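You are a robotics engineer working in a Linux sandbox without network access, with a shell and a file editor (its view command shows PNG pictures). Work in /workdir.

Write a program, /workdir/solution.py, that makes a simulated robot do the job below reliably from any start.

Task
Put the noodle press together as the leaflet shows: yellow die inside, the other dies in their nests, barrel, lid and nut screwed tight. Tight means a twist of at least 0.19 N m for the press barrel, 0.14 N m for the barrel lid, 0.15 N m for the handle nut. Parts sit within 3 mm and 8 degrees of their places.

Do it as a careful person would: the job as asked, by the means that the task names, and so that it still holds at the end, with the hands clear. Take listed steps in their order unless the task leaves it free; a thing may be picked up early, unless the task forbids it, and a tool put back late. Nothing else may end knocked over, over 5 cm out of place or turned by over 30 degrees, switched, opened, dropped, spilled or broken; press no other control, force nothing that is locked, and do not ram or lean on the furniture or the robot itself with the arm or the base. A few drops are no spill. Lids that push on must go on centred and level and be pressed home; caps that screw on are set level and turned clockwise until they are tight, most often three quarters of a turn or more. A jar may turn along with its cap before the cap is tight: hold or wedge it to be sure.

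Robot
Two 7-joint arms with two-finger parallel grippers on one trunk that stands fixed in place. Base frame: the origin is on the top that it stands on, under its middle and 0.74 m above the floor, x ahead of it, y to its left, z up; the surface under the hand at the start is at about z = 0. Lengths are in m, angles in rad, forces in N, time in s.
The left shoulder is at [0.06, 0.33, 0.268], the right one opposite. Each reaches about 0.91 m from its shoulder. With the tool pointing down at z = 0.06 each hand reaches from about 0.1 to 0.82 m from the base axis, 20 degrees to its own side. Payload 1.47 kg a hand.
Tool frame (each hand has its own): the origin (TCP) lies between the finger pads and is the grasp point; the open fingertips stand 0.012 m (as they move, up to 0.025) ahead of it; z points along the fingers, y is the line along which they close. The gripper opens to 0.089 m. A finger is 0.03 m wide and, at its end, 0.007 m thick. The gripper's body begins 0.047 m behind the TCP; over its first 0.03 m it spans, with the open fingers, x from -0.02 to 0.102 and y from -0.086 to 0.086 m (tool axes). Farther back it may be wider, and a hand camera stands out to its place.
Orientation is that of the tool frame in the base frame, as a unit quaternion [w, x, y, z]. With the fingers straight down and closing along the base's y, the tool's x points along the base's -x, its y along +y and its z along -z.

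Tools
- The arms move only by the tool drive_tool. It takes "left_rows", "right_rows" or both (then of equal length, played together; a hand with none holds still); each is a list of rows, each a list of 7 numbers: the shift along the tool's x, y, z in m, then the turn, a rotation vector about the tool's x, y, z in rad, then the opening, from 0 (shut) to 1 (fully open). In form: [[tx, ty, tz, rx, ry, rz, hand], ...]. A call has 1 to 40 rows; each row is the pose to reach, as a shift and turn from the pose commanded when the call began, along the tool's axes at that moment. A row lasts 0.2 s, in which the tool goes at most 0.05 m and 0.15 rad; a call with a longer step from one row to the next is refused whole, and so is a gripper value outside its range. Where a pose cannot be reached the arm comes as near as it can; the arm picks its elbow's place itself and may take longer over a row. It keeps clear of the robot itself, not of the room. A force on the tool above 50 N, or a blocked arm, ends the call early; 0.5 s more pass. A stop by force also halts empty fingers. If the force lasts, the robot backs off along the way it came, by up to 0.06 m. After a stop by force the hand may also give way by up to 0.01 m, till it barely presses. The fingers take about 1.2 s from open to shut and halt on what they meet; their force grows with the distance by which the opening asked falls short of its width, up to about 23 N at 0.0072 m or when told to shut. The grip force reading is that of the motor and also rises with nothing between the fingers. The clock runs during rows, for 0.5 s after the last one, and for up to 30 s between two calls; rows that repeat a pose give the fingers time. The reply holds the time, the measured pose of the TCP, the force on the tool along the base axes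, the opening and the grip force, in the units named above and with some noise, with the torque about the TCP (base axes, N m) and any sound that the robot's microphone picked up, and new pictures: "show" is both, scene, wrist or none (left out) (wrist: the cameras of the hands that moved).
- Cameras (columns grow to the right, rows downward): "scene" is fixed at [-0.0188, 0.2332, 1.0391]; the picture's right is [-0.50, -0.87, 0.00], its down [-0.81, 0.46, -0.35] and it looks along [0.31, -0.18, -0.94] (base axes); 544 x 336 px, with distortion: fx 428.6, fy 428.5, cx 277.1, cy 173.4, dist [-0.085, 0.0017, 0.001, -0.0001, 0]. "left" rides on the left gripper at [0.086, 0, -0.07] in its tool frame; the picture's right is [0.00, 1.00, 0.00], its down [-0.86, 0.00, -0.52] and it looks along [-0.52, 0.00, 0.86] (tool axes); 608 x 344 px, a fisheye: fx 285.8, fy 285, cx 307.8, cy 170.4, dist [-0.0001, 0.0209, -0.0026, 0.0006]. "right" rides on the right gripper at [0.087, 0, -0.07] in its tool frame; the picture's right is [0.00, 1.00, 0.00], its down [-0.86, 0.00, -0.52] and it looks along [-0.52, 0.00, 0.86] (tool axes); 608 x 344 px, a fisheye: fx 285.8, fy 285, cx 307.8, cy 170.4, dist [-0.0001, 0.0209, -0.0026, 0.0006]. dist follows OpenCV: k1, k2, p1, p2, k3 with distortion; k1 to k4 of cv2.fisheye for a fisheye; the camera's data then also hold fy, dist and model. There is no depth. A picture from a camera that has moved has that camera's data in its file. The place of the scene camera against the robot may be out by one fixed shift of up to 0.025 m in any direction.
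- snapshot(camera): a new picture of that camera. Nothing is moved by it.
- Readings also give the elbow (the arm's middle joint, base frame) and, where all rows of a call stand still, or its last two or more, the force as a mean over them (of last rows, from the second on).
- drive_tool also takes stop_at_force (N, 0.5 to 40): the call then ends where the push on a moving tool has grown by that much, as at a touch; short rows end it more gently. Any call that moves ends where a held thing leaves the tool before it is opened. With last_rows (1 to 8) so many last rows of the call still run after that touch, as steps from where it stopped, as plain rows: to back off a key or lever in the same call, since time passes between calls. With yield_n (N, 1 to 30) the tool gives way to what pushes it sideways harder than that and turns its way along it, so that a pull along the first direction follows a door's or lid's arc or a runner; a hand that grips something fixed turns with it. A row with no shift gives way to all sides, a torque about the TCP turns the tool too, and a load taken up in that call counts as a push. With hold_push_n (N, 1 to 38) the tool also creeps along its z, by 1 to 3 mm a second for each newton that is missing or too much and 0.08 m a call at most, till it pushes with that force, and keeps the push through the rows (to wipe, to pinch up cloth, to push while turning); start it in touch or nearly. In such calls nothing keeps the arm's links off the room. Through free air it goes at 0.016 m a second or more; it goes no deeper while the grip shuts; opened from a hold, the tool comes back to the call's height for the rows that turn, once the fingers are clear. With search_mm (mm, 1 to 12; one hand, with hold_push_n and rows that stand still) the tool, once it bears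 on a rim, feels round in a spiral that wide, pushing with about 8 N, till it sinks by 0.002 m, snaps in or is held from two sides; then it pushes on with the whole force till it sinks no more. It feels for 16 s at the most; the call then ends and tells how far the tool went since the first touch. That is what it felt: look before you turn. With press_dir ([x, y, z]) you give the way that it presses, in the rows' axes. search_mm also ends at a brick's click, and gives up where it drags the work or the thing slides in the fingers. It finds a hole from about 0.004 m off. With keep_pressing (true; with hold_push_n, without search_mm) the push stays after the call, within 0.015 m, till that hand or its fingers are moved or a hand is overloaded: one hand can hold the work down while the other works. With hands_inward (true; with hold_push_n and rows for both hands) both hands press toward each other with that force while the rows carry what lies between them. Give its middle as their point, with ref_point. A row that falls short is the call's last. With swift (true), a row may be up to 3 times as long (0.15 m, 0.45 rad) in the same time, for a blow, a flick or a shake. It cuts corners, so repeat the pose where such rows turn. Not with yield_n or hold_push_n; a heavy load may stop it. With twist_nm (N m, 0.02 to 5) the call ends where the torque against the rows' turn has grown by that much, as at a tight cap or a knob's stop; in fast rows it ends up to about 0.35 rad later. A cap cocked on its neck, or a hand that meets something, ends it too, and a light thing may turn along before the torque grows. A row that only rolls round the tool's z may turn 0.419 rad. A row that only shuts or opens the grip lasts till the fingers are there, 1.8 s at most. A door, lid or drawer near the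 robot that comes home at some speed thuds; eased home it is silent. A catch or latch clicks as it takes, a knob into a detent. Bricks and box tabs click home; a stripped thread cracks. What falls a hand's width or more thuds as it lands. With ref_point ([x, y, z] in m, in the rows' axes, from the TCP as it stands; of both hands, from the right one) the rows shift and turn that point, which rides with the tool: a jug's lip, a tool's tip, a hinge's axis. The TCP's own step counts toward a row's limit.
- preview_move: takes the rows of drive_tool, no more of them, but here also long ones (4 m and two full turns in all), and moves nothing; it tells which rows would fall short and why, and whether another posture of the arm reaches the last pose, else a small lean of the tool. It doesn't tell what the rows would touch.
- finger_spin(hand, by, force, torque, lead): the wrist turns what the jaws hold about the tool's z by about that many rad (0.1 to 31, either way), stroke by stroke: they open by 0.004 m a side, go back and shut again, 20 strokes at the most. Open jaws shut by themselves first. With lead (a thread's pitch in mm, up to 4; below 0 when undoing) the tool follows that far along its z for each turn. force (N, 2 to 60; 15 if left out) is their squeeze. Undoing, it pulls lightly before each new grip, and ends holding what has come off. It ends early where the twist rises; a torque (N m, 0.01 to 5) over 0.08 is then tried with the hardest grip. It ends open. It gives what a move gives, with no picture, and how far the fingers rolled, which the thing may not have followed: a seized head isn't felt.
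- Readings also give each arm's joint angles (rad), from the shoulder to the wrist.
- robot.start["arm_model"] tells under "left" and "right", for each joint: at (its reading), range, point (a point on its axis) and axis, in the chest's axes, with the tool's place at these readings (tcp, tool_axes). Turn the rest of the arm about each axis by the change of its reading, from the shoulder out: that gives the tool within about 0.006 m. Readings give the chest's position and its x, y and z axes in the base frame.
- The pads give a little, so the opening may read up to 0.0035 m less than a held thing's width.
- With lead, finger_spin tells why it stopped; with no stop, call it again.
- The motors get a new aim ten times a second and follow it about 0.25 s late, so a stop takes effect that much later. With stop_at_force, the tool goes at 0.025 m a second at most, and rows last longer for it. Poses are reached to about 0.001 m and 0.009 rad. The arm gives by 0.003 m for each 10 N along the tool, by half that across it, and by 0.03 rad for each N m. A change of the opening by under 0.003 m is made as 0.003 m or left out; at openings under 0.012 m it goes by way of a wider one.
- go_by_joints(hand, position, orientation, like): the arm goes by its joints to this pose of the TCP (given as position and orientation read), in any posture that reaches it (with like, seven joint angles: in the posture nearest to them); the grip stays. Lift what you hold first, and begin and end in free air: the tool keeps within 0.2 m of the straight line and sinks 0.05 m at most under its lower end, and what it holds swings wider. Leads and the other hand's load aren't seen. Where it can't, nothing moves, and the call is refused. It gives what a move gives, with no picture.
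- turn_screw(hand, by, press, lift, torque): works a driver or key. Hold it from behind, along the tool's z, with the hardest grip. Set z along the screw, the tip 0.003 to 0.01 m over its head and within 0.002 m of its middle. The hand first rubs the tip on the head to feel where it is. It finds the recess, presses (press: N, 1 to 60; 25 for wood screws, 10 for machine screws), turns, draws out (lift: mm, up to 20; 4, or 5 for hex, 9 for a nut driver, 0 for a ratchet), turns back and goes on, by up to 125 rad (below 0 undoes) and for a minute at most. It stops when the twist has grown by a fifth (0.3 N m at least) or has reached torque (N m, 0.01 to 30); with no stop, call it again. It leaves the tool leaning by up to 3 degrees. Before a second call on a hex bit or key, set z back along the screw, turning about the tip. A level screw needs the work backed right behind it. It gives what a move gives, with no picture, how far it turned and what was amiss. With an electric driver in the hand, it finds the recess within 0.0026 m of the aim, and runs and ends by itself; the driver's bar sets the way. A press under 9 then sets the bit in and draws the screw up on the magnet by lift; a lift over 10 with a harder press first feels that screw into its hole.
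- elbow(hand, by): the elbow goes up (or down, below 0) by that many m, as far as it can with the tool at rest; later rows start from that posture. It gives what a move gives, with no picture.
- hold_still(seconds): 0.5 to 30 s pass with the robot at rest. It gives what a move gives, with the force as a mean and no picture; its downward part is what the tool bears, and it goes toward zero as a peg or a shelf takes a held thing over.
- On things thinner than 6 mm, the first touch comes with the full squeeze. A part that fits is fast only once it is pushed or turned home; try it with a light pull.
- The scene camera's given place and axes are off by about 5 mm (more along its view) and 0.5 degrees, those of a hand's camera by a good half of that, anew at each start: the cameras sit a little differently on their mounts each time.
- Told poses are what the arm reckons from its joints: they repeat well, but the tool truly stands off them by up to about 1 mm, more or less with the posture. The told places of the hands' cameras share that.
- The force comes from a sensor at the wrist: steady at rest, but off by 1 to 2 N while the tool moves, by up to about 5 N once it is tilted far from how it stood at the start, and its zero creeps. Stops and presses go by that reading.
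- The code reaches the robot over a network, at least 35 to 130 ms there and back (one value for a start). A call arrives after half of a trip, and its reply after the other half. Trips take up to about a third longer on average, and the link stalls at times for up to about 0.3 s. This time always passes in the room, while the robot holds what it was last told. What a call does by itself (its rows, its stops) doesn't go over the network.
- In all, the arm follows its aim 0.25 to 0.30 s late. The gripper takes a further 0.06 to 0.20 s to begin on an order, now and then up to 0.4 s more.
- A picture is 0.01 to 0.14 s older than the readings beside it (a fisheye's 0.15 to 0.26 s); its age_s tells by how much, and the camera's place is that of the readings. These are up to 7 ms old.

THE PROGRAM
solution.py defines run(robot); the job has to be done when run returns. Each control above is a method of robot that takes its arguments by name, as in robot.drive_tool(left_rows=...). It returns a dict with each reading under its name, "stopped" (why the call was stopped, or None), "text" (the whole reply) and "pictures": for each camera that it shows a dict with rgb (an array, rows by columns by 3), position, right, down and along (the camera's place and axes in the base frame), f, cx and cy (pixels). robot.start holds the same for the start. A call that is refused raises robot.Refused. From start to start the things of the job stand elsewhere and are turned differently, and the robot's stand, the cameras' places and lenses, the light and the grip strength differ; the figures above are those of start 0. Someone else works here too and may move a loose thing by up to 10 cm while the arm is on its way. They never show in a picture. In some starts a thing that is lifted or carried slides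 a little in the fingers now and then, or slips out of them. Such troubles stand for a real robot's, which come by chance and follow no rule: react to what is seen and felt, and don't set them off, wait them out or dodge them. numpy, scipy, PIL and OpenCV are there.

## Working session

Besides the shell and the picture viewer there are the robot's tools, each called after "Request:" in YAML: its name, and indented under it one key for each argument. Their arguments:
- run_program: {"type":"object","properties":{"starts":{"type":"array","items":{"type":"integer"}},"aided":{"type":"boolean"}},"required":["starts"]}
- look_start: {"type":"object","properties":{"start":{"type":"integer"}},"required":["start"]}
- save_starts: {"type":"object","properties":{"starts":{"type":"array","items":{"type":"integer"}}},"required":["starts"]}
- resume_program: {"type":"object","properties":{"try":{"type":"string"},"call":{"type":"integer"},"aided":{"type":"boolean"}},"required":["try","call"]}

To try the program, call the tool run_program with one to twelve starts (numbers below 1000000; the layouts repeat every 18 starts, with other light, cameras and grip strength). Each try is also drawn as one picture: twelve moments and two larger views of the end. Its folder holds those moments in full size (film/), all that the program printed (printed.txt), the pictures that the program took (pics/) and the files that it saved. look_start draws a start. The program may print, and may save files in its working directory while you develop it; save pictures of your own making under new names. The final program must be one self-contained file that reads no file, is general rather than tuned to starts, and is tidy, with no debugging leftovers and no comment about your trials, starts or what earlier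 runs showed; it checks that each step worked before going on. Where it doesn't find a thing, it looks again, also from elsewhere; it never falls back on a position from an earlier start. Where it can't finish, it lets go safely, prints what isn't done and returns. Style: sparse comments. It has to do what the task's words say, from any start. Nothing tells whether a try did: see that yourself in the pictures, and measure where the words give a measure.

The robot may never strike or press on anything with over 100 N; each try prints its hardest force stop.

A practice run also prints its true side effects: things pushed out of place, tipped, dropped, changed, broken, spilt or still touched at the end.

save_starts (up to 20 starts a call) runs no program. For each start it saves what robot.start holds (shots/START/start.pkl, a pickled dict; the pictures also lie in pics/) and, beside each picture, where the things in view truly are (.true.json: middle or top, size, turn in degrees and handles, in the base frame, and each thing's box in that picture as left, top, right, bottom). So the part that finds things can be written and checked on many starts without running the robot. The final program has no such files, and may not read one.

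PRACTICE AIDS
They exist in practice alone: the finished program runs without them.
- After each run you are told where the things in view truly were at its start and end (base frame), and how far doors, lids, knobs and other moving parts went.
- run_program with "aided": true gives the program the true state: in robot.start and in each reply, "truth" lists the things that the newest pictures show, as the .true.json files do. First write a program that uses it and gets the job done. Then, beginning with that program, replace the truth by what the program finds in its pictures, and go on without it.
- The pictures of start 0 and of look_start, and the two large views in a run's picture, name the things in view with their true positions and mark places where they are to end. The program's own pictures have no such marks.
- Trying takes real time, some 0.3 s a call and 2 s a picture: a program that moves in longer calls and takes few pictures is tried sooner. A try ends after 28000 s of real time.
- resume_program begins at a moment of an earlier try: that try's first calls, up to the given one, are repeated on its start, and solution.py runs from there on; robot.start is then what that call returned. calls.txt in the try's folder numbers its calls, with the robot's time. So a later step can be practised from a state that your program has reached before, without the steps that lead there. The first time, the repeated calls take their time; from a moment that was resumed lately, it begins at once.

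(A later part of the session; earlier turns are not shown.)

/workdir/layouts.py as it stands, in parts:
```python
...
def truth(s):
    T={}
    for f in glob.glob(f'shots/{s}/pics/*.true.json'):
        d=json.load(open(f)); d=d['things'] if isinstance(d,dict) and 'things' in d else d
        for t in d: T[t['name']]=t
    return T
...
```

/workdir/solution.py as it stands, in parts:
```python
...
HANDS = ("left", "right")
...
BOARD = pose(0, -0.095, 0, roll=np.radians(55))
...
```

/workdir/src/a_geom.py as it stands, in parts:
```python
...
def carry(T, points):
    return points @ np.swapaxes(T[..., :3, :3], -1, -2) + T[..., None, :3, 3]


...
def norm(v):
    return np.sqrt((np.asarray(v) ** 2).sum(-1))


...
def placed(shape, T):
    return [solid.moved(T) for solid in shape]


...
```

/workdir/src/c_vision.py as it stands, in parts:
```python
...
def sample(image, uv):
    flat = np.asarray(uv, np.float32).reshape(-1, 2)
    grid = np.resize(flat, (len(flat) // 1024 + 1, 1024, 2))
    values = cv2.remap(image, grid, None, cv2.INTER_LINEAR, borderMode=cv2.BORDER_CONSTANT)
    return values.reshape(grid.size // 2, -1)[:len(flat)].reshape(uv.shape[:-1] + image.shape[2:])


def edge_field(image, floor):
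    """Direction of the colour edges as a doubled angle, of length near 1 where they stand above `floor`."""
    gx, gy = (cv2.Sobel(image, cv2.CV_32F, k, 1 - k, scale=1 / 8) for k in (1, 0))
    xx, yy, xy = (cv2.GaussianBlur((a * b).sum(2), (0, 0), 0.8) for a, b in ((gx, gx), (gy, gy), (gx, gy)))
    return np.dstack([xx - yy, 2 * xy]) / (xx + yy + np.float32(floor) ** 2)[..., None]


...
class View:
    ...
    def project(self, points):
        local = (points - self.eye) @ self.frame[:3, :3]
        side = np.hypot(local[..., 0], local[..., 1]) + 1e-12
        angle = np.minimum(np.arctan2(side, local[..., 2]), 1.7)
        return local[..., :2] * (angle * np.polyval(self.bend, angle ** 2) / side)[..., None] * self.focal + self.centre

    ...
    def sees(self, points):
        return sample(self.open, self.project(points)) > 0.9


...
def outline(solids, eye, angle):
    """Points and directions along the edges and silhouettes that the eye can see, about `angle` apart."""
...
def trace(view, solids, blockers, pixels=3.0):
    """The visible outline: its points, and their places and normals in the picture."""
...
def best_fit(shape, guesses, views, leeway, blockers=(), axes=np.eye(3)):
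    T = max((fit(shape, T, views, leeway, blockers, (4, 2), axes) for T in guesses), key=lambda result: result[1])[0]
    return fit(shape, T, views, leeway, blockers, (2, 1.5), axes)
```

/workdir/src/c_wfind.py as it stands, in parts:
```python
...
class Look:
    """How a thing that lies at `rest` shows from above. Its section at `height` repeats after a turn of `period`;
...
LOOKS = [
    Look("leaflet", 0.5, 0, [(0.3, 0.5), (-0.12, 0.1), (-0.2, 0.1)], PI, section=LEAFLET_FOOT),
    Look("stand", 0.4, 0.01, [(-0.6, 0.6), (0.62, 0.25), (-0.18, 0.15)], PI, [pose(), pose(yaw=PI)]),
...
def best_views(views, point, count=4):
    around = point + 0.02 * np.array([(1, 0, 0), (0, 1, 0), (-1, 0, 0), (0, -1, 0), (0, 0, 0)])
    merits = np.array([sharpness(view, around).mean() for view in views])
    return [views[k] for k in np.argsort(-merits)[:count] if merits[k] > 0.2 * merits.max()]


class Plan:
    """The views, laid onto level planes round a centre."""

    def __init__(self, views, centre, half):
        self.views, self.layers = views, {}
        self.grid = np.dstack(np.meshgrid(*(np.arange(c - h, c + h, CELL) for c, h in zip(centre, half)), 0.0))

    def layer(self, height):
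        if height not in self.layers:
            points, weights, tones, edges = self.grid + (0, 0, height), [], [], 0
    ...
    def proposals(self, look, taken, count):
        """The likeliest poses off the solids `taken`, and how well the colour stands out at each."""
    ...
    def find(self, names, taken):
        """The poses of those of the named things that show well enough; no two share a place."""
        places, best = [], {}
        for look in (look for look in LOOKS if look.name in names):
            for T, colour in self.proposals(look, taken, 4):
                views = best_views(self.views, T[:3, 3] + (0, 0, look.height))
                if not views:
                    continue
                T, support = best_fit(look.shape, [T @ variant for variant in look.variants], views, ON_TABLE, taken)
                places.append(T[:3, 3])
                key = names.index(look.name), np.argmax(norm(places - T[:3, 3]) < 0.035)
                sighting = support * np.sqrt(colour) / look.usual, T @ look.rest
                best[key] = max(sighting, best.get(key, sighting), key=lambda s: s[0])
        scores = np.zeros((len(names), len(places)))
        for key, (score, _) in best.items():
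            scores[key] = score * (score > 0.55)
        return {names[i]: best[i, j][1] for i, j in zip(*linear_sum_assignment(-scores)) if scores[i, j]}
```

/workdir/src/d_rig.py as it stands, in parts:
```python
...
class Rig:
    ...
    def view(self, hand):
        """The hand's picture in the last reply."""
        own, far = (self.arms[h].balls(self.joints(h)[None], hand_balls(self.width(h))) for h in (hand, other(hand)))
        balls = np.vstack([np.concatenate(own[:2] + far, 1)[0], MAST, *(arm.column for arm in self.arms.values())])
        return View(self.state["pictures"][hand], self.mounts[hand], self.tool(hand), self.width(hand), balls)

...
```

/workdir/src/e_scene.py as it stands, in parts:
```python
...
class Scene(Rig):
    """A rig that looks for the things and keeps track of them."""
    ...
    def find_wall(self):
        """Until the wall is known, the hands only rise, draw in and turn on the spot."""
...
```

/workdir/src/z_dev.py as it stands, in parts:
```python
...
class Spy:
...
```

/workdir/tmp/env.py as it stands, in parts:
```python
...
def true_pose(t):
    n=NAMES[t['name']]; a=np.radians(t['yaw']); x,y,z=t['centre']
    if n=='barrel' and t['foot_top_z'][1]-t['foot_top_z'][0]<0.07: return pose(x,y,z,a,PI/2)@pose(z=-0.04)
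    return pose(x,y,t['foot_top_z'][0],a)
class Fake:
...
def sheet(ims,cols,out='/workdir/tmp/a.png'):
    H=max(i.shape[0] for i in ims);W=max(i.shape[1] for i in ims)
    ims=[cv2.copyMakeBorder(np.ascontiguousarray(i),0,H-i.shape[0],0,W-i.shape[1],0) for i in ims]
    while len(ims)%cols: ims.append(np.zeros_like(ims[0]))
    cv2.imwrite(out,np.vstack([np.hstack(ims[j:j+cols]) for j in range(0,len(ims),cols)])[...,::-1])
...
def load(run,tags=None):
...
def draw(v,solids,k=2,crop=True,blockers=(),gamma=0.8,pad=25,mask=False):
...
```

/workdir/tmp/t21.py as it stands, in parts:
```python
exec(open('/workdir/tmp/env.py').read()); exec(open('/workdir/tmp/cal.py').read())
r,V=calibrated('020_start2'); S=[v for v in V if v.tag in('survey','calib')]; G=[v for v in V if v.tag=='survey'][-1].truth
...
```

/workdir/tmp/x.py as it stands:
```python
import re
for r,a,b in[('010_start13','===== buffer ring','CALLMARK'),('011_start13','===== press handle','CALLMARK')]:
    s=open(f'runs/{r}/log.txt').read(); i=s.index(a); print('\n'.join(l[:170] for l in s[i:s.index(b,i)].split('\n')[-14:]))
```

View /workdir/tmp/a.png

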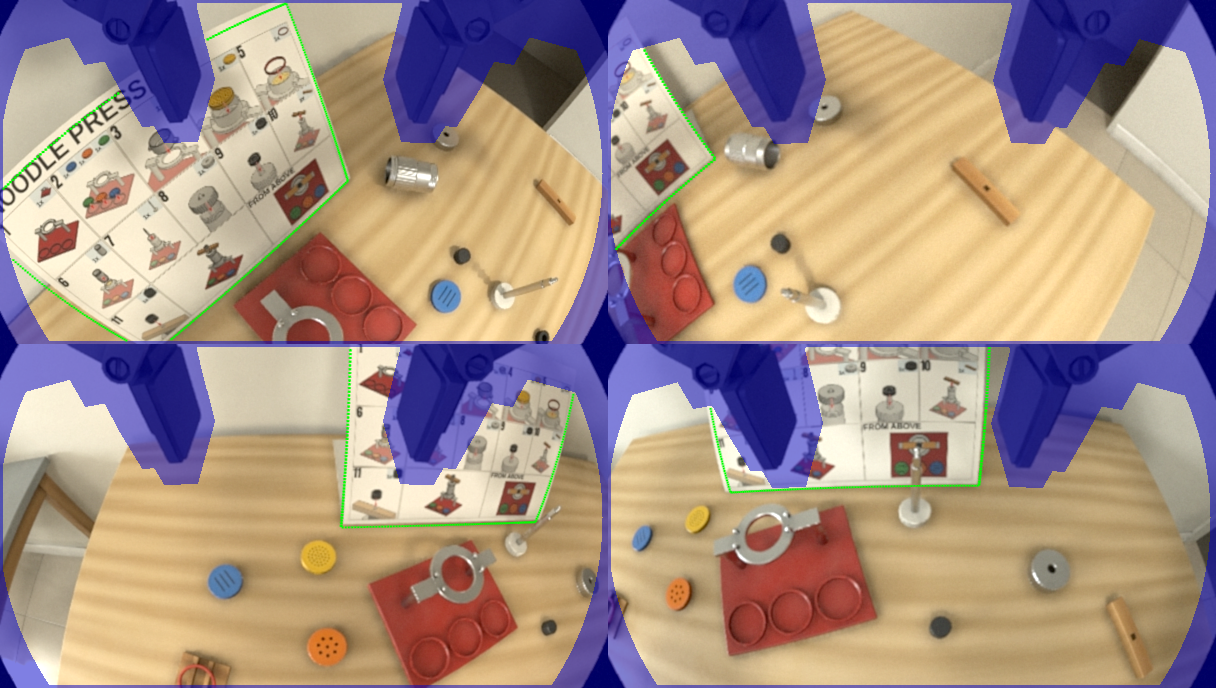

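```bash
cd /workdir; cat > tmp/t22.py <<'E'
exec(open('/workdir/tmp/env.py').read())
from layouts import truth
look=LOOKS[0]; ims=[]
def share(T,views):
    face=carry(T@BOARD,np.dstack(np.meshgrid(np.linspace(-0.2,0.2,60),np.linspace(0.01,0.29,40),0.0)).reshape(-1,3))
    e=[v.sees(face)*norm(sample(edge_field(v.image,4*v.floor),v.project(face))) for v in views]
    return np.max(e,0).mean(), np.sum(e)/np.sum([v.sees(face) for v in views])
for k in range(int(sys.argv[1]),18,2):
    r=Scene(Fake(k)); G=true_pose(truth(k)['leaflet']); V=[r.view(h) for h in HANDS]
    P=Plan(V,*WHOLE_TABLE); out=[]
    for T,c in P.proposals(look,[],4):
        vs=best_views(V,T[:3,3])
        if not vs: continue
        T2,s=best_fit(look.shape,[T],vs,ON_TABLE,[]); a,b=share(T2,V)
        out.append(f"{'*' if norm((T2-G)[:2,3])<0.02 else ' '}{s*c**.5/look.usual:.2f} p{a:.2f} {b:.2f}")
    print(k,' | '.join(out),flush=True)
E
export OMP_NUM_THREADS=1 OPENBLAS_NUM_THREADS=1; (python tmp/t22.py 0 > tmp/o0.txt 2>&1 &); timeout 500 python tmp/t22.py 1 > tmp/o1.txt 2>&1; sleep 5; cat tmp/o0.txt tmp/o1.txt
```

```text
0 *0.63 p0.30 0.24 |  0.33 p0.19 0.37 |  0.40 p0.05 0.06 |  0.56 p0.03 0.06
2 *0.81 p0.27 0.26 |  0.43 p0.26 0.26 |  0.42 p0.01 0.13 |  0.58 p0.08 0.40
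4 *0.89 p0.23 0.25 |  0.77 p0.13 0.22 |  0.19 p0.03 0.08 |  0.60 p0.21 0.23
6 *1.08 p0.19 0.21 |  0.82 p0.20 0.39 |  0.67 p0.17 0.23 |  0.23 p0.13 0.22
8 *0.77 p0.20 0.23 |  0.48 p0.16 0.18 |  0.60 p0.20 0.24 |  0.37 p0.22 0.24
10 *0.72 p0.22 0.21 |  0.51 p0.16 0.17 |  0.43 p0.16 0.15 |  0.37 p0.11 0.18
12 *1.14 p0.16 0.28 |  0.28 p0.03 0.07 |  0.69 p0.13 0.24 |  0.60 p0.14 0.27
14 *0.71 p0.19 0.18 |  0.31 p0.11 0.16 |  0.30 p0.15 0.17 |  0.26 p0.17 0.17
16  0.74 p0.19 0.27 | *0.63 p0.22 0.25 |  0.62 p0.23 0.27 |  0.37 p0.17 0.19
1 *0.84 p0.28 0.25 |  0.35 p0.23 0.20 |  0.31 p0.22 0.19 |  0.14 p0.17 0.15
3 *1.01 p0.25 0.24 |  0.73 p0.20 0.22 |  0.69 p0.15 0.25 |  0.31 p0.18 0.19
5 *0.83 p0.20 0.23 |  0.69 p0.16 0.24 |  0.46 p0.18 0.21 |  0.36 p0.18 0.22
7 *1.07 p0.20 0.20 |  0.59 p0.14 0.16 |  0.69 p0.08 0.15 |  0.31 p0.14 0.14
9  0.59 p0.18 0.29 | *0.43 p0.27 0.25 |  0.65 p0.03 0.05 |  0.95 p0.00 0.01
11 *1.24 p0.22 0.24 |  0.39 p0.13 0.20 |  0.29 p0.04 0.13 |  0.22 p0.03 0.07
13 *1.10 p0.21 0.24 |  0.66 p0.15 0.22 |  0.51 p0.16 0.19 |  0.52 p0.15 0.18
15  0.79 p0.19 0.30 | *1.10 p0.25 0.27 |  0.62 p0.23 0.28 |  0.27 p0.17 0.25
17 *0.81 p0.28 0.27 |  0.63 p0.22 0.24 |  0.37 p0.21 0.21 |  0.41 p0.22 0.22
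```

```bash
cd /workdir; cat > mk.sh <<'E'
#!/bin/bash
# mk.sh: final build; mk.sh FILE...: dev build with the given extra files
cd /workdir
if [ $# = 0 ]; then cat src/[a-y]_*.py > solution.py; else cat src/[a-y]_*.py src/z_dev.py "$@" > solution.py; fi
python -m py_compile solution.py
E
chmod +x mk.sh; mkdir -p dev; cat > dev/wall.py <<'E'

def run(robot):
    spy=Spy(robot); r=Scene(spy)
    pickle.dump(dict(n=0,tag='start',state={k:v for k,v in robot.start.items() if k not in('text','truth')},truth=dict(spy.truth),seen=[]),spy.f)
    r.note_wall=lambda views: True
    spy.tag='wall'
    r.find_wall()
E
./mk.sh dev/wall.py
```

```text
(no output)
```

Request:
run_program:
  starts: [0,2,4,6,9,10,12,14,16,27]
  aided: true

```text
start 0: the program ran to its end; ended at 9 s after 6 calls; force stops 0; side effects: none; picture: runs/023_start0/film.png
truly, at the start (base frame, m): press stand middle [0.276, 0.064, 0.04], turned -133.0 degrees; thin noodle die middle [0.057, 0.157, 0.005], turned 178.0 degrees; flat noodle die middle [0.369, 0.261, 0.005], turned 116.0 degrees; thick noodle die middle [0.282, 0.278, 0.005], turned -124.0 degrees; wide noodle die middle [0.234, 0.434, 0.005], turned 2.0 degrees; die holder middle [0.479, 0.348, 0.015], turned -105.0 degrees; barrel gasket middle [0.332, 0.397, 0.017], turned -83.0 degrees; press plunger middle [0.219, -0.152, 0.066], turned 110.0 degrees; buffer ring middle [0.067, 0.068, 0.006], turned -14.0 degrees; press handle middle [0.353, -0.167, 0.008], turned 106.0 degrees; press barrel middle [0.229, -0.331, 0.028], turned 21.0 degrees; barrel lid middle [0.225, -0.446, 0.009], turned 164.0 degrees; handle nut middle [0.116, -0.126, 0.009], turned 63.0 degrees; leaflet middle [0.538, 0.001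, 0.133], turned -93.0 degrees; wooden rest middle [0.332, 0.397, 0.007], turned -83.0 degrees
truly, at the end (base frame, m): press stand middle [0.276, 0.064, 0.04], turned -133.0 degrees; thin noodle die middle [0.057, 0.157, 0.005], turned 178.0 degrees; flat noodle die middle [0.369, 0.261, 0.005], turned 116.0 degrees; thick noodle die middle [0.282, 0.278, 0.005], turned -124.0 degrees; wide noodle die middle [0.234, 0.434, 0.005], turned 2.0 degrees; die holder middle [0.479, 0.348, 0.015], turned -105.0 degrees; barrel gasket middle [0.332, 0.397, 0.017], turned -83.0 degrees; press plunger middle [0.219, -0.152, 0.066], turned 110.0 degrees; buffer ring middle [0.067, 0.068, 0.006], turned -14.0 degrees; press handle middle [0.353, -0.167, 0.008], turned 106.0 degrees; press barrel middle [0.229, -0.331, 0.028], turned 21.0 degrees; barrel lid middle [0.225, -0.446, 0.009], turned 164.0 degrees; handle nut middle [0.116, -0.126, 0.009], turned 63.0 degrees; leaflet middle [0.538, 0.001, 0.133], turned -93.0 degrees; wooden rest middle [0.332, 0.397, 0.007], turned -83.0 degrees

start 2: the program ran to its end; ended at 8 s after 6 calls; force stops 0; side effects: none; picture: runs/023_start2/film.png
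truly, at the start (base frame, m): press stand middle [0.247, -0.212, 0.04], turned 93.0 degrees; thin noodle die middle [0.287, 0.189, 0.005], turned -58.0 degrees; flat noodle die middle [0.44, -0.173, 0.005], turned -7.0 degrees; thick noodle die middle [0.232, 0.312, 0.005], turned 70.0 degrees; wide noodle die middle [0.408, -0.068, 0.005], turned 95.0 degrees; die holder middle [0.39, 0.054, 0.015], turned 114.0 degrees; barrel gasket middle [0.488, 0.109, 0.017], turned -86.0 degrees; press plunger middle [0.124, -0.434, 0.066], turned -27.0 degrees; buffer ring middle [0.476, -0.484, 0.006], turned -125.0 degrees; press handle middle [0.368, -0.424, 0.008], turned 31.0 degrees; press barrel middle [0.445, -0.26, 0.028], turned 96.0 degrees; barrel lid middle [0.235, 0.0, 0.009], turned -83.0 degrees; handle nut middle [0.487, -0.409, 0.009], turned -74.0 degrees; wooden rest middle [0.488, 0.109, 0.007], turned -86.0 degrees; leaflet middle [0.649, -0.096, 0.133], turned -92.0 degrees
truly, at the end (base frame, m): press stand middle [0.247, -0.212, 0.04], turned 93.0 degrees; thin noodle die middle [0.287, 0.189, 0.005], turned -58.0 degrees; flat noodle die middle [0.44, -0.173, 0.005], turned -7.0 degrees; thick noodle die middle [0.232, 0.312, 0.005], turned 70.0 degrees; wide noodle die middle [0.408, -0.068, 0.005], turned 95.0 degrees; die holder middle [0.39, 0.054, 0.015], turned 114.0 degrees; barrel gasket middle [0.488, 0.109, 0.017], turned -86.0 degrees; press plunger middle [0.124, -0.434, 0.066], turned -27.0 degrees; buffer ring middle [0.476, -0.484, 0.006], turned -125.0 degrees; press handle middle [0.368, -0.424, 0.008], turned 31.0 degrees; press barrel middle [0.445, -0.26, 0.028], turned 96.0 degrees; barrel lid middle [0.235, 0.0, 0.009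], turned -83.0 degrees; handle nut middle [0.487, -0.409, 0.009], turned -74.0 degrees; wooden rest middle [0.488, 0.109, 0.007], turned -86.0 degrees

start 4: the program ran to its end; ended at 9 s after 6 calls; force stops 0; side effects: none; picture: runs/023_start4/film.png
truly, at the start (base frame, m): press stand middle [0.257, -0.144, 0.04], turned -19.0 degrees; thin noodle die middle [0.246, 0.265, 0.005], turned 47.0 degrees; flat noodle die middle [0.447, -0.089, 0.005], turned 145.0 degrees; thick noodle die middle [0.188, 0.066, 0.005], turned -106.0 degrees; wide noodle die middle [0.486, 0.003, 0.005], turned 140.0 degrees; die holder middle [0.301, 0.067, 0.015], turned 175.0 degrees; barrel gasket middle [0.35, 0.252, 0.017], turned -93.0 degrees; press plunger middle [0.243, -0.562, 0.066], turned 165.0 degrees; buffer ring middle [0.35, -0.419, 0.006], turned -38.0 degrees; press handle middle [0.472, -0.495, 0.008], turned 94.0 degrees; press barrel middle [0.356, -0.51, 0.028], turned -135.0 degrees; barrel lid middle [0.188, -0.32, 0.009], turned 51.0 degrees; handle nut middle [0.305, -0.305, 0.009], turned 60.0 degrees; leaflet middle [0.652, -0.212, 0.133], turned -93.0 degrees; wooden rest middle [0.35, 0.252, 0.007], turned -93.0 degrees
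truly, at the end (base frame, m): press stand middle [0.257, -0.144, 0.04], turned -19.0 degrees; thin noodle die middle [0.246, 0.265, 0.005], turned 47.0 degrees; flat noodle die middle [0.447, -0.089, 0.005], turned 145.0 degrees; thick noodle die middle [0.188, 0.066, 0.005], turned -106.0 degrees; wide noodle die middle [0.486, 0.003, 0.005], turned 140.0 degrees; die holder middle [0.301, 0.067, 0.015], turned 175.0 degrees; barrel gasket middle [0.35, 0.252, 0.017], turned -93.0 degrees; press plunger middle [0.243, -0.562, 0.066], turned 165.0 degrees; buffer ring middle [0.35, -0.419, 0.006], turned -38.0 degrees; press handle middle [0.472, -0.495, 0.008], turned 94.0 degrees; press barrel middle [0.356, -0.51, 0.028], turned -135.0 degrees; barrel lid middle [0.188, -0.32, 0.009], turned 51.0 degrees; handle nut middle [0.305, -0.305, 0.009], turned 60.0 degrees; wooden rest middle [0.35, 0.252, 0.007], turned -93.0 degrees; leaflet middle [0.652, -0.212, 0.133], turned -93.0 degrees

start 6: the program ran to its end; ended at 9 s after 6 calls; force stops 0; side effects: none; picture: runs/023_start6/film.png
truly, at the start (base frame, m): press stand middle [0.407, -0.14, 0.04], turned -17.0 degrees; thin noodle die middle [0.368, 0.118, 0.005], turned -178.0 degrees; flat noodle die middle [0.597, 0.255, 0.005], turned 61.0 degrees; thick noodle die middle [0.299, 0.04, 0.005], turned 95.0 degrees; wide noodle die middle [0.374, 0.206, 0.005], turned 52.0 degrees; die holder middle [0.19, 0.117, 0.015], turned 1.0 degrees; barrel gasket middle [0.343, 0.354, 0.017], turned -127.0 degrees; press plunger middle [0.497, -0.398, 0.066], turned 5.0 degrees; buffer ring middle [0.21, -0.191, 0.006], turned -177.0 degrees; press handle middle [0.219,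 -0.448, 0.008], turned -57.0 degrees; press barrel middle [0.197, -0.12, 0.028], turned 0.0 degrees; barrel lid middle [0.191, -0.267, 0.009], turned 24.0 degrees; handle nut middle [0.41, -0.388, 0.009], turned -13.0 degrees; leaflet middle [0.653, -0.091, 0.133], turned -87.0 degrees
truly, at the end (base frame, m): press stand middle [0.407, -0.14, 0.04], turned -17.0 degrees; thin noodle die middle [0.368, 0.118, 0.005], turned -178.0 degrees; flat noodle die middle [0.597, 0.255, 0.005], turned 61.0 degrees; thick noodle die middle [0.299, 0.04, 0.005], turned 95.0 degrees; wide noodle die middle [0.374, 0.206, 0.005], turned 52.0 degrees; die holder middle [0.19, 0.117, 0.015], turned 1.0 degrees; barrel gasket middle [0.343, 0.354, 0.017], turned -127.0 degrees; press plunger middle [0.497, -0.398, 0.066], turned 5.0 degrees; buffer ring middle [0.21, -0.191, 0.006], turned -177.0 degrees; press handle middle [0.219, -0.448, 0.008], turned -57.0 degrees; press barrel middle [0.197, -0.12, 0.028], turned 0.0 degrees; barrel lid middle [0.191, -0.267, 0.009], turned 24.0 degrees; handle nut middle [0.41, -0.388, 0.009], turned -13.0 degrees; wooden rest middle [0.343, 0.354, 0.007], turned -127.0 degrees; leaflet middle [0.653, -0.091, 0.133], turned -87.0 degrees

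start 9: the program ran to its end; ended at 10 s after 6 calls; force stops 0; side effects: none; picture: runs/023_start9/film.png
truly, at the start (base frame, m): press stand middle [0.385, -0.06, 0.04], turned 43.0 degrees; thin noodle die middle [0.179, 0.111, 0.005], turned 56.0 degrees; flat noodle die middle [0.115, -0.136, 0.005], turned 92.0 degrees; thick noodle die middle [0.206, -0.285, 0.005], turned -80.0 degrees; wide noodle die middle [0.404, -0.245, 0.005], turned -44.0 degrees; die holder middle [0.238, 0.019, 0.015], turned -36.0 degrees; barrel gasket middle [0.157, 0.216, 0.017], turned -30.0 degrees; press plunger middle [0.388, -0.355, 0.066], turned -50.0 degrees; buffer ring middle [0.297, -0.433, 0.006], turned -156.0 degrees; press handle middle [0.551, -0.568, 0.008], turned 38.0 degrees; press barrel middle [0.607, -0.208, 0.028], turned -101.0 degrees; barrel lid middle [0.706, -0.312, 0.009], turned 129.0 degrees; handle nut middle [0.466, -0.284, 0.009], turned -67.0 degrees; leaflet middle [0.533, 0.11, 0.133], turned -45.0 degrees
truly, at the end (base frame, m): press stand middle [0.385, -0.06, 0.04], turned 43.0 degrees; thin noodle die middle [0.179, 0.111, 0.005], turned 56.0 degrees; flat noodle die middle [0.115, -0.136, 0.005], turned 92.0 degrees; thick noodle die middle [0.206, -0.285, 0.005], turned -80.0 degrees; wide noodle die middle [0.404, -0.245, 0.005], turned -44.0 degrees; die holder middle [0.238, 0.019, 0.015], turned -36.0 degrees; barrel gasket middle [0.157, 0.216, 0.017], turned -30.0 degrees; press plunger middle [0.388, -0.355, 0.066], turned -50.0 degrees; buffer ring middle [0.297, -0.433, 0.006], turned -156.0 degrees; press handle middle [0.551, -0.568, 0.008], turned 38.0 degrees; press barrel middle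 [0.607, -0.208, 0.028], turned -101.0 degrees; barrel lid middle [0.706, -0.312, 0.009], turned 129.0 degrees; handle nut middle [0.466, -0.284, 0.009], turned -67.0 degrees; leaflet middle [0.533, 0.11, 0.133], turned -45.0 degrees; wooden rest middle [0.157, 0.216, 0.007], turned -30.0 degrees

start 10: the program ran to its end; ended at 10 s after 6 calls; force stops 0; side effects: none; picture: runs/023_start10/film.png
truly, at the start (base frame, m): press stand middle [0.394, 0.181, 0.04], turned -59.0 degrees; thin noodle die middle [0.499, 0.411, 0.005], turned -86.0 degrees; flat noodle die middle [0.194, 0.224, 0.005], turned -35.0 degrees; thick noodle die middle [0.395, 0.404, 0.005], turned -75.0 degrees; wide noodle die middle [0.285, 0.369, 0.005], turned -57.0 degrees; die holder middle [0.119, 0.465, 0.015], turned 128.0 degrees; barrel gasket middle [0.255, 0.574, 0.017], turned -124.0 degrees; press plunger middle [0.319, -0.165, 0.066], turned 80.0 degrees; buffer ring middle [0.199, 0.155, 0.006], turned 7.0 degrees; press handle middle [0.278, -0.323, 0.008], turned -158.0 degrees; press barrel middle [0.205, 0.06, 0.028], turned 100.0 degrees; barrel lid middle [0.327, -0.05, 0.009], turned -69.0 degrees; handle nut middle [0.245, -0.24, 0.009], turned -49.0 degrees; leaflet middle [0.643, 0.109, 0.133], turned -91.0 degrees
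truly, at the end (base frame, m): press stand middle [0.394, 0.181, 0.04], turned -59.0 degrees; thin noodle die middle [0.499, 0.411, 0.005], turned -86.0 degrees; flat noodle die middle [0.194, 0.224, 0.005], turned -35.0 degrees; thick noodle die middle [0.395, 0.404, 0.005], turned -75.0 degrees; wide noodle die middle [0.285, 0.369, 0.005], turned -57.0 degrees; die holder middle [0.119, 0.465, 0.015], turned 128.0 degrees; barrel gasket middle [0.255, 0.574, 0.017], turned -124.0 degrees; press plunger middle [0.319, -0.165, 0.066], turned 80.0 degrees; buffer ring middle [0.199, 0.155, 0.006], turned 7.0 degrees; press handle middle [0.278, -0.323, 0.008], turned -158.0 degrees; press barrel middle [0.205, 0.06, 0.028], turned 100.0 degrees; barrel lid middle [0.327, -0.05, 0.009], turned -69.0 degrees; handle nut middle [0.245, -0.24, 0.009], turned -49.0 degrees; leaflet middle [0.643, 0.109, 0.133], turned -91.0 degrees

start 12: the program ran to its end; ended at 10 s after 6 calls; force stops 0; side effects: none; picture: runs/023_start12/film.png
truly, at the start (base frame, m): press stand middle [0.393, -0.198, 0.04], turned 94.0 degrees; thin noodle die middle [0.326, 0.048, 0.005], turned -143.0 degrees; flat noodle die middle [0.446, -0.032, 0.005], turned 132.0 degrees; thick noodle die middle [0.237, -0.042, 0.005], turned 41.0 degrees; wide noodle die middle [0.596, 0.047, 0.005], turned 77.0 degrees; die holder middle [0.149, 0.123, 0.015], turned 167.0 degrees; barrel gasket middle [0.348, 0.153, 0.017], turned -126.0 degrees; press plunger middle [0.327, -0.659, 0.066], turned 63.0 degrees; buffer ring middle [0.51, -0.598, 0.006], turned 28.0 degrees; press handle middle [0.322, -0.446, 0.008], turned -92.0 degrees; press barrel middle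 [0.454, -0.431, 0.028], turned 34.0 degrees; barrel lid middle [0.221, -0.456, 0.009], turned 121.0 degrees; handle nut middle [0.174, -0.532, 0.009], turned 106.0 degrees; leaflet middle [0.658, -0.247, 0.133], turned -92.0 degrees; wooden rest middle [0.348, 0.153, 0.007], turned -126.0 degrees
truly, at the end (base frame, m): press stand middle [0.393, -0.198, 0.04], turned 94.0 degrees; thin noodle die middle [0.326, 0.048, 0.005], turned -143.0 degrees; flat noodle die middle [0.446, -0.032, 0.005], turned 132.0 degrees; thick noodle die middle [0.237, -0.042, 0.005], turned 41.0 degrees; wide noodle die middle [0.596, 0.047, 0.005], turned 77.0 degrees; die holder middle [0.149, 0.123, 0.015], turned 167.0 degrees; barrel gasket middle [0.348, 0.153, 0.017], turned -126.0 degrees; press plunger middle [0.327, -0.659, 0.066], turned 63.0 degrees; buffer ring middle [0.51, -0.598, 0.006], turned 28.0 degrees; press handle middle [0.322, -0.446, 0.008], turned -92.0 degrees; press barrel middle [0.454, -0.431, 0.028], turned 34.0 degrees; barrel lid middle [0.221, -0.456, 0.009], turned 121.0 degrees; handle nut middle [0.174, -0.532, 0.009], turned 106.0 degrees; wooden rest middle [0.348, 0.153, 0.007], turned -126.0 degrees

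start 14: the program ran to its end; ended at 9 s after 6 calls; force stops 0; side effects: none; picture: runs/023_start14/film.png
truly, at the start (base frame, m): press stand middle [0.266, -0.186, 0.04], turned 74.0 degrees; thin noodle die middle [0.281, 0.091, 0.005], turned -179.0 degrees; flat noodle die middle [-0.037, -0.171, 0.005], turned 129.0 degrees; thick noodle die middle [0.149, 0.015, 0.005], turned -143.0 degrees; wide noodle die middle [0.034, 0.183, 0.005], turned 170.0 degrees; barrel gasket middle [0.116, 0.11, 0.017], turned -48.0 degrees; press plunger middle [0.48, -0.21, 0.066], turned -125.0 degrees; buffer ring middle [0.387, -0.432, 0.006], turned -56.0 degrees; press handle middle [0.581, -0.169, 0.008], turned -87.0 degrees; press barrel middle [0.414, -0.059, 0.028], turned 43.0 degrees; barrel lid middle [0.599, -0.525, 0.009], turned 69.0 degrees; handle nut middle [0.316, -0.4, 0.009], turned 98.0 degrees; leaflet middle [0.578, 0.078, 0.133], turned -44.0 degrees
truly, at the end (base frame, m): press stand middle [0.266, -0.186, 0.04], turned 74.0 degrees; thin noodle die middle [0.281, 0.091, 0.005], turned -179.0 degrees; flat noodle die middle [-0.037, -0.171, 0.005], turned 129.0 degrees; thick noodle die middle [0.149, 0.015, 0.005], turned -143.0 degrees; wide noodle die middle [0.034, 0.183, 0.005], turned 170.0 degrees; die holder middle [0.079, -0.099, 0.015], turned 135.0 degrees; barrel gasket middle [0.116, 0.11, 0.017], turned -48.0 degrees; press plunger middle [0.48, -0.21, 0.066], turned -125.0 degrees; buffer ring middle [0.387, -0.432, 0.006], turned -56.0 degrees; press handle middle [0.581, -0.169, 0.008], turned -87.0 degrees; press barrel middle [0.414, -0.059, 0.028], turned 43.0 degrees; barrel lid middle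 [0.599, -0.525, 0.009], turned 69.0 degrees; handle nut middle [0.316, -0.4, 0.009], turned 98.0 degrees; leaflet middle [0.578, 0.078, 0.133], turned -44.0 degrees; wooden rest middle [0.116, 0.11, 0.007], turned -48.0 degrees

start 16: the program ran to its end; ended at 8 s after 6 calls; force stops 0; side effects: none; picture: runs/023_start16/film.png
truly, at the start (base frame, m): press stand middle [0.419, 0.187, 0.04], turned -71.0 degrees; thin noodle die middle [0.51, 0.379, 0.005], turned 77.0 degrees; flat noodle die middle [0.232, 0.198, 0.005], turned -87.0 degrees; thick noodle die middle [0.379, 0.371, 0.005], turned 79.0 degrees; wide noodle die middle [0.47, 0.514, 0.005], turned 41.0 degrees; die holder middle [0.147, 0.459, 0.015], turned -59.0 degrees; barrel gasket middle [0.322, 0.539, 0.017], turned -102.0 degrees; press plunger middle [0.519, 0.016, 0.066], turned 169.0 degrees; buffer ring middle [0.209, -0.172, 0.006], turned 154.0 degrees; press handle middle [0.313, -0.281, 0.008], turned -163.0 degrees; press barrel middle [0.152, -0.026, 0.028], turned -42.0 degrees; barrel lid middle [0.424, -0.164, 0.009], turned 34.0 degrees; handle nut middle [0.359, -0.011, 0.009], turned -124.0 degrees; leaflet middle [0.665, 0.13, 0.133], turned -89.0 degrees; wooden rest middle [0.322, 0.539, 0.007], turned -102.0 degrees
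truly, at the end (base frame, m): press stand middle [0.419, 0.187, 0.04], turned -71.0 degrees; thin noodle die middle [0.51, 0.379, 0.005], turned 77.0 degrees; flat noodle die middle [0.232, 0.198, 0.005], turned -87.0 degrees; thick noodle die middle [0.379, 0.371, 0.005], turned 79.0 degrees; wide noodle die middle [0.47, 0.514, 0.005], turned 41.0 degrees; die holder middle [0.147, 0.459, 0.015], turned -59.0 degrees; barrel gasket middle [0.322, 0.539, 0.017], turned -102.0 degrees; press plunger middle [0.519, 0.016, 0.066], turned 169.0 degrees; buffer ring middle [0.209, -0.172, 0.006], turned 154.0 degrees; press handle middle [0.313, -0.281, 0.008], turned -163.0 degrees; press barrel middle [0.152, -0.026, 0.028], turned -42.0 degrees; barrel lid middle [0.424, -0.164, 0.009], turned 34.0 degrees; handle nut middle [0.359, -0.011, 0.009], turned -124.0 degrees; wooden rest middle [0.322, 0.539, 0.007], turned -102.0 degrees

start 27: the program ran to its end; ended at 8 s after 6 calls; force stops 0; side effects: none; picture: runs/023_start27/film.png
truly, at the start (base frame, m): press stand middle [0.385, -0.06, 0.04], turned 43.0 degrees; thin noodle die middle [0.179, 0.111, 0.005], turned 56.0 degrees; flat noodle die middle [0.115, -0.136, 0.005], turned 92.0 degrees; thick noodle die middle [0.206, -0.285, 0.005], turned -80.0 degrees; wide noodle die middle [0.404, -0.245, 0.005], turned -44.0 degrees; die holder middle [0.238, 0.019, 0.015], turned -36.0 degrees; barrel gasket middle [0.157, 0.216, 0.017], turned -30.0 degrees; press plunger middle [0.388, -0.355, 0.066], turned -50.0 degrees; buffer ring middle [0.297, -0.433, 0.006], turned -156.0 degrees; press handle middle [0.551, -0.568, 0.008], turned 38.0 degrees; press barrel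 middle [0.607, -0.208, 0.028], turned -101.0 degrees; barrel lid middle [0.706, -0.312, 0.009], turned 129.0 degrees; handle nut middle [0.466, -0.284, 0.009], turned -67.0 degrees; leaflet middle [0.533, 0.11, 0.133], turned -45.0 degrees
truly, at the end (base frame, m): press stand middle [0.385, -0.06, 0.04], turned 43.0 degrees; thin noodle die middle [0.179, 0.111, 0.005], turned 56.0 degrees; flat noodle die middle [0.115, -0.136, 0.005], turned 92.0 degrees; thick noodle die middle [0.206, -0.285, 0.005], turned -80.0 degrees; wide noodle die middle [0.404, -0.245, 0.005], turned -44.0 degrees; die holder middle [0.238, 0.019, 0.015], turned -36.0 degrees; barrel gasket middle [0.157, 0.216, 0.017], turned -30.0 degrees; press plunger middle [0.388, -0.355, 0.066], turned -50.0 degrees; buffer ring middle [0.297, -0.433, 0.006], turned -156.0 degrees; press handle middle [0.551, -0.568, 0.008], turned 38.0 degrees; press barrel middle [0.607, -0.208, 0.028], turned -101.0 degrees; barrel lid middle [0.706, -0.312, 0.009], turned 129.0 degrees; handle nut middle [0.466, -0.284, 0.009], turned -67.0 degrees; leaflet middle [0.533, 0.11, 0.133], turned -45.0 degrees; wooden rest middle [0.157, 0.216, 0.007], turned -30.0 degrees
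```

```bash
cd /workdir; cat > tmp/t22.py <<'E'
exec(open('/workdir/tmp/env.py').read())
from layouts import truth
look=LOOKS[0]; ims=[]
for k in [0, 2, 4, 6, 9, 10, 12, 14, 16, 27][int(sys.argv[1])::2]:
    r,V=load(f'023_start{k}'); G=true_pose(truth(k%18)['leaflet'])
    P=Plan(V,*WHOLE_TABLE); out=[]
    for T,c in P.proposals(look,[],4):
        vs=best_views(V,T[:3,3])
        if not vs: continue
        T2,s=best_fit(look.shape,[T],vs,ON_TABLE,[])
        pts=outline(placed(look.shape,T2),np.array([0,0,0.3]),0.02)[0]
        cov=np.any([v.sees(pts) for v in vs],0).mean()
        out.append(f"{'*' if norm((T2-G)[:2,3])<0.02 else ' '}{s*c**.5/look.usual:.2f} c{c:.2f} s{s:.2f} v{len(vs)} cov{cov:.2f}")
    print(k,' | '.join(out),flush=True)
    if k in(9,12): sheet([draw(v,[placed(look.shape,G)],k=1,crop=False,mask=True) for v in V[-2:]],2,f'tmp/l{k}.png')
E
export OMP_NUM_THREADS=1 OPENBLAS_NUM_THREADS=1; (python tmp/t22.py 0 > tmp/o0.txt 2>&1 &); timeout 500 python tmp/t22.py 1 > tmp/o1.txt 2>&1; sleep 5; cat tmp/o0.txt tmp/o1.txt; python -c "
import cv2,numpy as np
cv2.imwrite('tmp/a.png',np.vstack([cv2.imread('tmp/l9.png'),cv2.imread('tmp/l12.png')]))"
```

```text
0 *0.64 c0.43 s0.48 v4 cov0.90 |  0.57 c0.46 s0.42 v2 cov0.37 |  0.32 c0.34 s0.27 v4 cov0.96 |  0.26 c0.32 s0.23 v4 cov0.95
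4 *0.80 c0.53 s0.55 v4 cov0.91 |  0.15 c0.41 s0.11 v2 cov0.70 |  0.13 c0.39 s0.10 v2 cov0.74 |  0.47 c0.51 s0.33 v3 cov0.65
9 *0.62 c0.39 s0.50 v4 cov0.95 |  0.37 c0.32 s0.33 v2 cov0.74 |  0.58 c0.28 s0.55 v1 cov0.67 |  0.43 c0.29 s0.40 v3 cov0.94
12 *1.06 c0.51 s0.74 v2 cov0.79 |  0.25 c0.40 s0.20 v1 cov0.41 |  0.60 c0.42 s0.46 v1 cov0.46 |  0.72 c0.35 s0.61 v2 cov0.57
16 *0.60 c0.51 s0.42 v4 cov0.87 |  0.32 c0.36 s0.27 v3 cov0.87 |  0.44 c0.41 s0.34 v3 cov0.67 |  0.35 c0.40 s0.28 v2 cov0.93
2 *0.74 c0.54 s0.50 v4 cov0.87 |  0.35 c0.39 s0.28 v3 cov0.72 |  0.09 c0.40 s0.07 v2 cov0.66 |  0.42 c0.46 s0.31 v3 cov0.78
6 *0.99 c0.54 s0.67 v3 cov0.84 |  0.48 c0.40 s0.38 v2 cov0.78 |  0.23 c0.31 s0.21 v2 cov0.57 |  0.11 c0.37 s0.09 v3 cov0.81
10 *0.76 c0.52 s0.52 v4 cov0.93 |  0.43 c0.36 s0.36 v3 cov0.91 |  0.40 c0.44 s0.30 v2 cov0.66 |  0.47 c0.43 s0.36 v3 cov0.75
14  0.33 c0.60 s0.21 v2 cov0.74 | *0.58 c0.58 s0.38 v3 cov0.85 |  0.32 c0.41 s0.25 v4 cov0.94 |  0.65 c0.49 s0.46 v4 cov0.77
27 *0.88 c0.49 s0.63 v4 cov0.90 |  0.41 c0.38 s0.33 v2 cov0.69 |  0.31 c0.41 s0.24 v2 cov0.73 |  0.43 c0.36 s0.36 v2 cov0.64
```

View /workdir/tmp/a.png

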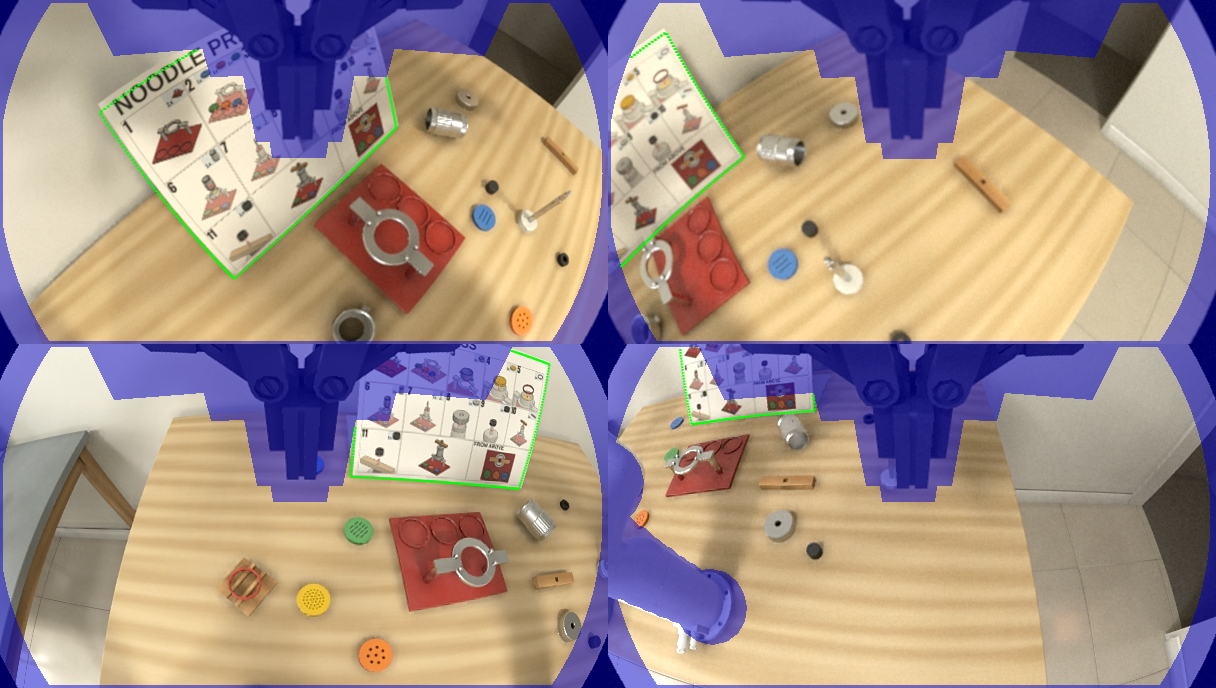

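```bash
cd /workdir; cat > tmp/t22.py <<'E'
exec(open('/workdir/tmp/env.py').read())
from layouts import truth
look=LOOKS[0]; ims=[]
def agreement(T,views):
    face=carry(T@BOARD,np.dstack(np.meshgrid(np.arange(-0.2,0.2,0.004),np.arange(0.01,0.29,0.004),0.0)))
    marks=[]
    for v in views:
        grey=sample(v.image,v.project(face)).mean(2)
        m=cv2.GaussianBlur(grey,(0,0),1.5)-cv2.GaussianBlur(grey,(0,0),5)
        marks.append(m*cv2.erode(np.uint8(v.sees(face)),np.ones((9,9))))
    marks=np.array(marks).reshape(len(views),-1); C=marks@marks.T
    return (C.sum()-np.trace(C))/marks.shape[1], (C.sum()-np.trace(C))/np.trace(C)
for k in [0, 2, 4, 6, 9, 10, 12, 14, 16, 27][int(sys.argv[1])::2]:
    r,V=load(f'023_start{k}'); G=true_pose(truth(k%18)['leaflet'])
    P=Plan(V,*WHOLE_TABLE); out=[]
    for T,c in P.proposals(look,[],4):
        vs=best_views(V,T[:3,3])
        if not vs: continue
        T2,s=best_fit(look.shape,[T],vs,ON_TABLE,[]); a,b=agreement(T2,V)
        out.append(f"{'*' if norm((T2-G)[:2,3])<0.02 else ' '}{s*c**.5/look.usual:.2f} a{1000*a:.1f} b{b:.2f}")
    print(k,' | '.join(out),flush=True)
E
export OMP_NUM_THREADS=1 OPENBLAS_NUM_THREADS=1; (python tmp/t22.py 0 > tmp/o0.txt 2>&1 &); timeout 500 python tmp/t22.py 1 > tmp/o1.txt 2>&1; sleep 5; cat tmp/o0.txt tmp/o1.txt
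```

```text
0 *0.64 a243.1 b2.27 |  0.57 a2.0 b0.99 |  0.32 a172.9 b2.13 |  0.26 a204.3 b2.20
4 *0.80 a118.9 b1.66 |  0.15 a1.5 b0.79 |  0.13 a2.5 b0.82 |  0.47 a13.6 b0.53
9 *0.62 a61.2 b1.37 |  0.37 a0.2 b0.01 |  0.58 a-0.9 b-0.16 |  0.43 a30.7 b0.98
12 *1.06 a31.4 b0.95 |  0.25 a0.3 b0.10 |  0.60 a1.0 b0.06 |  0.72 a25.4 b0.98
16 *0.60 a62.1 b1.15 |  0.32 a42.2 b0.94 |  0.44 a1.3 b1.07 |  0.35 a1.5 b0.30
2 *0.74 a125.6 b1.78 |  0.35 a87.0 b1.66 |  0.09 a1.8 b0.90 |  0.42 a21.9 b0.45
6 *0.99 a58.8 b1.22 |  0.48 a42.0 b1.07 |  0.23 a10.5 b0.34 |  0.11 a0.0 b0.00
10 *0.76 a152.3 b1.82 |  0.43 a111.8 b1.79 |  0.40 a12.3 b0.51 |  0.47 a1.1 b1.44
14  0.33 a0.3 b0.06 | *0.58 a123.0 b1.85 |  0.32 a65.1 b1.49 |  0.65 a7.4 b0.19
27 *0.88 a45.1 b1.18 |  0.41 a0.2 b0.11 |  0.31 a0.2 b0.04 |  0.43 a0.3 b0.44
```

```bash
cd /workdir; python - <<'E'
s=open('src/c_wfind.py').read()
s=s.replace('''Look("leaflet", 0.5, 0,''','''Look("leaflet", 0.4, 0,''')
s=s.replace('''class Plan:
''','''def printed(T, views):
    """Near 1 where the views agree on print in the plane of a leaflet at T."""
    face = carry(T @ BOARD, np.dstack(np.meshgrid(np.arange(-0.2, 0.2, 0.004), np.arange(0.01, 0.29, 0.004), 0.0)))
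    marks = []
    for view in views:
        grey = sample(view.image, view.project(face)).mean(2)
        mark = cv2.GaussianBlur(grey, (0, 0), 1.5) - cv2.GaussianBlur(grey, (0, 0), 5)
        marks.append(mark * cv2.erode(np.uint8(view.sees(face)), np.ones((9, 9))))
    return np.clip(np.mean(np.sum(marks, 0) ** 2 - np.sum(np.square(marks), 0)) / 0.03, 0, 1)


class Plan:
''')
s=s.replace('''                places.append(T[:3, 3])
''','''                if look.name == "leaflet":
                    support *= printed(T, self.views)
                places.append(T[:3, 3])
''')
open('src/c_wfind.py','w').write(s)
E
cat explib.py | cut -c1-220 | head -120; cat base.py | cut -c1-200 | head -80
```

```text
import numpy as np, pickle, sys
from scipy.spatial.transform import Rotation as Rot
LOG=open('log.txt','w')
def log(*a): print(*a,file=LOG,flush=True)
def R_of(q): return Rot.from_quat([q[1],q[2],q[3],q[0]]).as_matrix()
def q_of(R):
    q=Rot.from_matrix(R).as_quat(); return [float(q[3]),*map(float,q[:3])]
def down(yaw=0.0, pitch=0.0):
    return Rot.from_euler('z',yaw).as_matrix()@np.diag([-1.,1,-1])@Rot.from_euler('y',pitch).as_matrix()
def tip(w): return 0.012-0.04204+np.sqrt(0.055**2-(w/2-0.0089)**2)
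class Bot:
    def __init__(s,robot):
        s.r=robot; s.last=robot.start; s.g={h:1.0 for h in('left','right')}; s.pics=[]; s.moves=[]
        s.T={}; s.upd(robot.start)
    def upd(s,r):
        for t in r.get('truth',[]) or []: s.T[t['name']]=t
    def c(s,n): return np.array(s.T[n]['centre'])
    def pose(s,h): return np.array(s.last[h+'_position']),R_of(s.last[h+'_orientation'])
    def brief(s,h):
        r=s.last
        return f"t={r['t']} p={r[h+'_position']} q={r[h+'_orientation']} F={r[h+'_ft_force']} T={r[h+'_torque']} w={r[h+'_grip_width']} gf={r[h+'_grasp_force']} stop={r['stopped']}"
    def rows(s,h,p,R,v=0.045):
        p0,R0=s.pose(h)
        d=R0.T@(np.array(p)-p0); w=Rot.from_matrix(R0.T@R).as_rotvec()
        n=int(max(np.linalg.norm(d)/v,np.linalg.norm(w)/0.13))+1
        return [[float(x) for x in [*(d*k/n),*(w*k/n),s.g[h]]] for k in range(1,n+1)]
    def drive(s,h,rows,**kw):
        q0=s.last[h+'_joint angles']
        s.last=s.r.drive_tool(**{h+'_rows':[[float(x) for x in r] for r in rows]},**kw)
        s.moves.append((h,q0,rows,s.last[h+'_joint angles'],s.last['stopped'])); return s.last
    def move(s,h,p,R=None,g=None,v=0.045,**kw):
        if g is not None: s.g[h]=g
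        if R is None: R=s.pose(h)[1]
        s.drive(h,s.rows(h,p,R,v),**kw)
        log(h,'->',np.round(p,4),s.brief(h))
        return s.last
    def fine(s,h,p,R):
        s.move(h,p,R)
        for i in range(3):
            p0,R0=s.pose(h)
            if np.linalg.norm(p0-p)<0.0003 and Rot.from_matrix(R0.T@R).magnitude()<0.003: break
            s.move(h,p,R)
    def grip(s,h,w):
        s.g[h]=float(np.clip(w/0.0888,0,1)); s.drive(h,[[0,0,0,0,0,0,s.g[h]]]); log('grip',w,s.brief(h))
    def travel(s,h,p,R,z=0.22):
        p0,R0=s.pose(h)
        if p0[2]<z-0.005: s.move(h,[p0[0],p0[1],z],R0)
        s.move(h,[p[0],p[1],max(z,p[2])],R)
        s.fine(h,np.array(p),R)
    def snap(s,c,tag):
        r=s.r.snapshot(camera=c); s.upd(r)
        s.pics.append(dict(tag=tag,cam=c,pic=r['pictures'][c],truth=dict(s.T),pose={h:s.pose(h) for h in s.g},last={k:v for k,v in s.last.items() if k not in('pictures','text','truth')})); return r
    def save(s): pickle.dump(s.pics,open('pics.pkl','wb')); pickle.dump(s.moves,open('moves.pkl','wb'))
    def view(s,h,c,dist,yaw,elev,tag,z=0.22):
        R=down(yaw,np.radians(elev-58.9))
        al=R@np.array([-0.516,0,0.8565])
        p=np.array(c)-al*dist-R@np.array([0.086,0,-0.07])
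        if np.linalg.norm(p[:2]-s.pose(h)[0][:2])>0.1 and z: s.travel(h,p,R,z)
        else: s.move(h,p,R)
        s.last=s.r.hold_still(seconds=0.5)
        return s.snap(h,tag)

def yaw_of(R): return float(np.arctan2(-R[1,0],-R[0,0])) if abs(R[2,0])<0.7 else float(np.arctan2(-R[0,1],R[1,1]))
def wrap(a): return (a+np.pi)%(2*np.pi)-np.pi
def turn(b,h,p,yaw,pitch=0.0):
    """move to p while turning the way that keeps joint 7 in range"""
    p0,R0=b.pose(h); y0=float(np.arctan2(-R0[0,1],R0[1,1])); q7=b.last[h+'_joint angles'][6]; sg=1 if h=='left' else -1
    az=lambda p:np.arctan2(p[1]-0.33*sg,p[0]-0.06); q7-=sg*wrap(az(p)-az(p0))
    d=wrap(yaw-y0); d=min((d,d+2*np.pi,d-2*np.pi),key=lambda d:max(abs(q7+sg*d)-2.9,0)*10+abs(d)*0.1)
    n=int(abs(d)/2.0)+1
    for k in range(1,n+1): b.move(h,p0+(np.array(p)-p0)*k/n,down(y0+d*k/n,pitch))
def go(b,h,p,yaw,z=0.22,pitch=0.0):
    p0,R0=b.pose(h)
    if p0[2]<z-0.005: b.move(h,[p0[0],p0[1],z],R0)
    turn(b,h,[p[0],p[1],max(z,p[2])],yaw,pitch)
    b.fine(h,np.array(p),down(yaw,pitch))
def stand(b):
    t=b.T['press stand']; a=np.radians(t['yaw']); c=np.array(t['centre'][:2])
    return a,lambda x,y:c+x*np.array([np.cos(a),np.sin(a)])+y*np.array([-np.sin(a),np.cos(a)])
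def state(b,*names):
```

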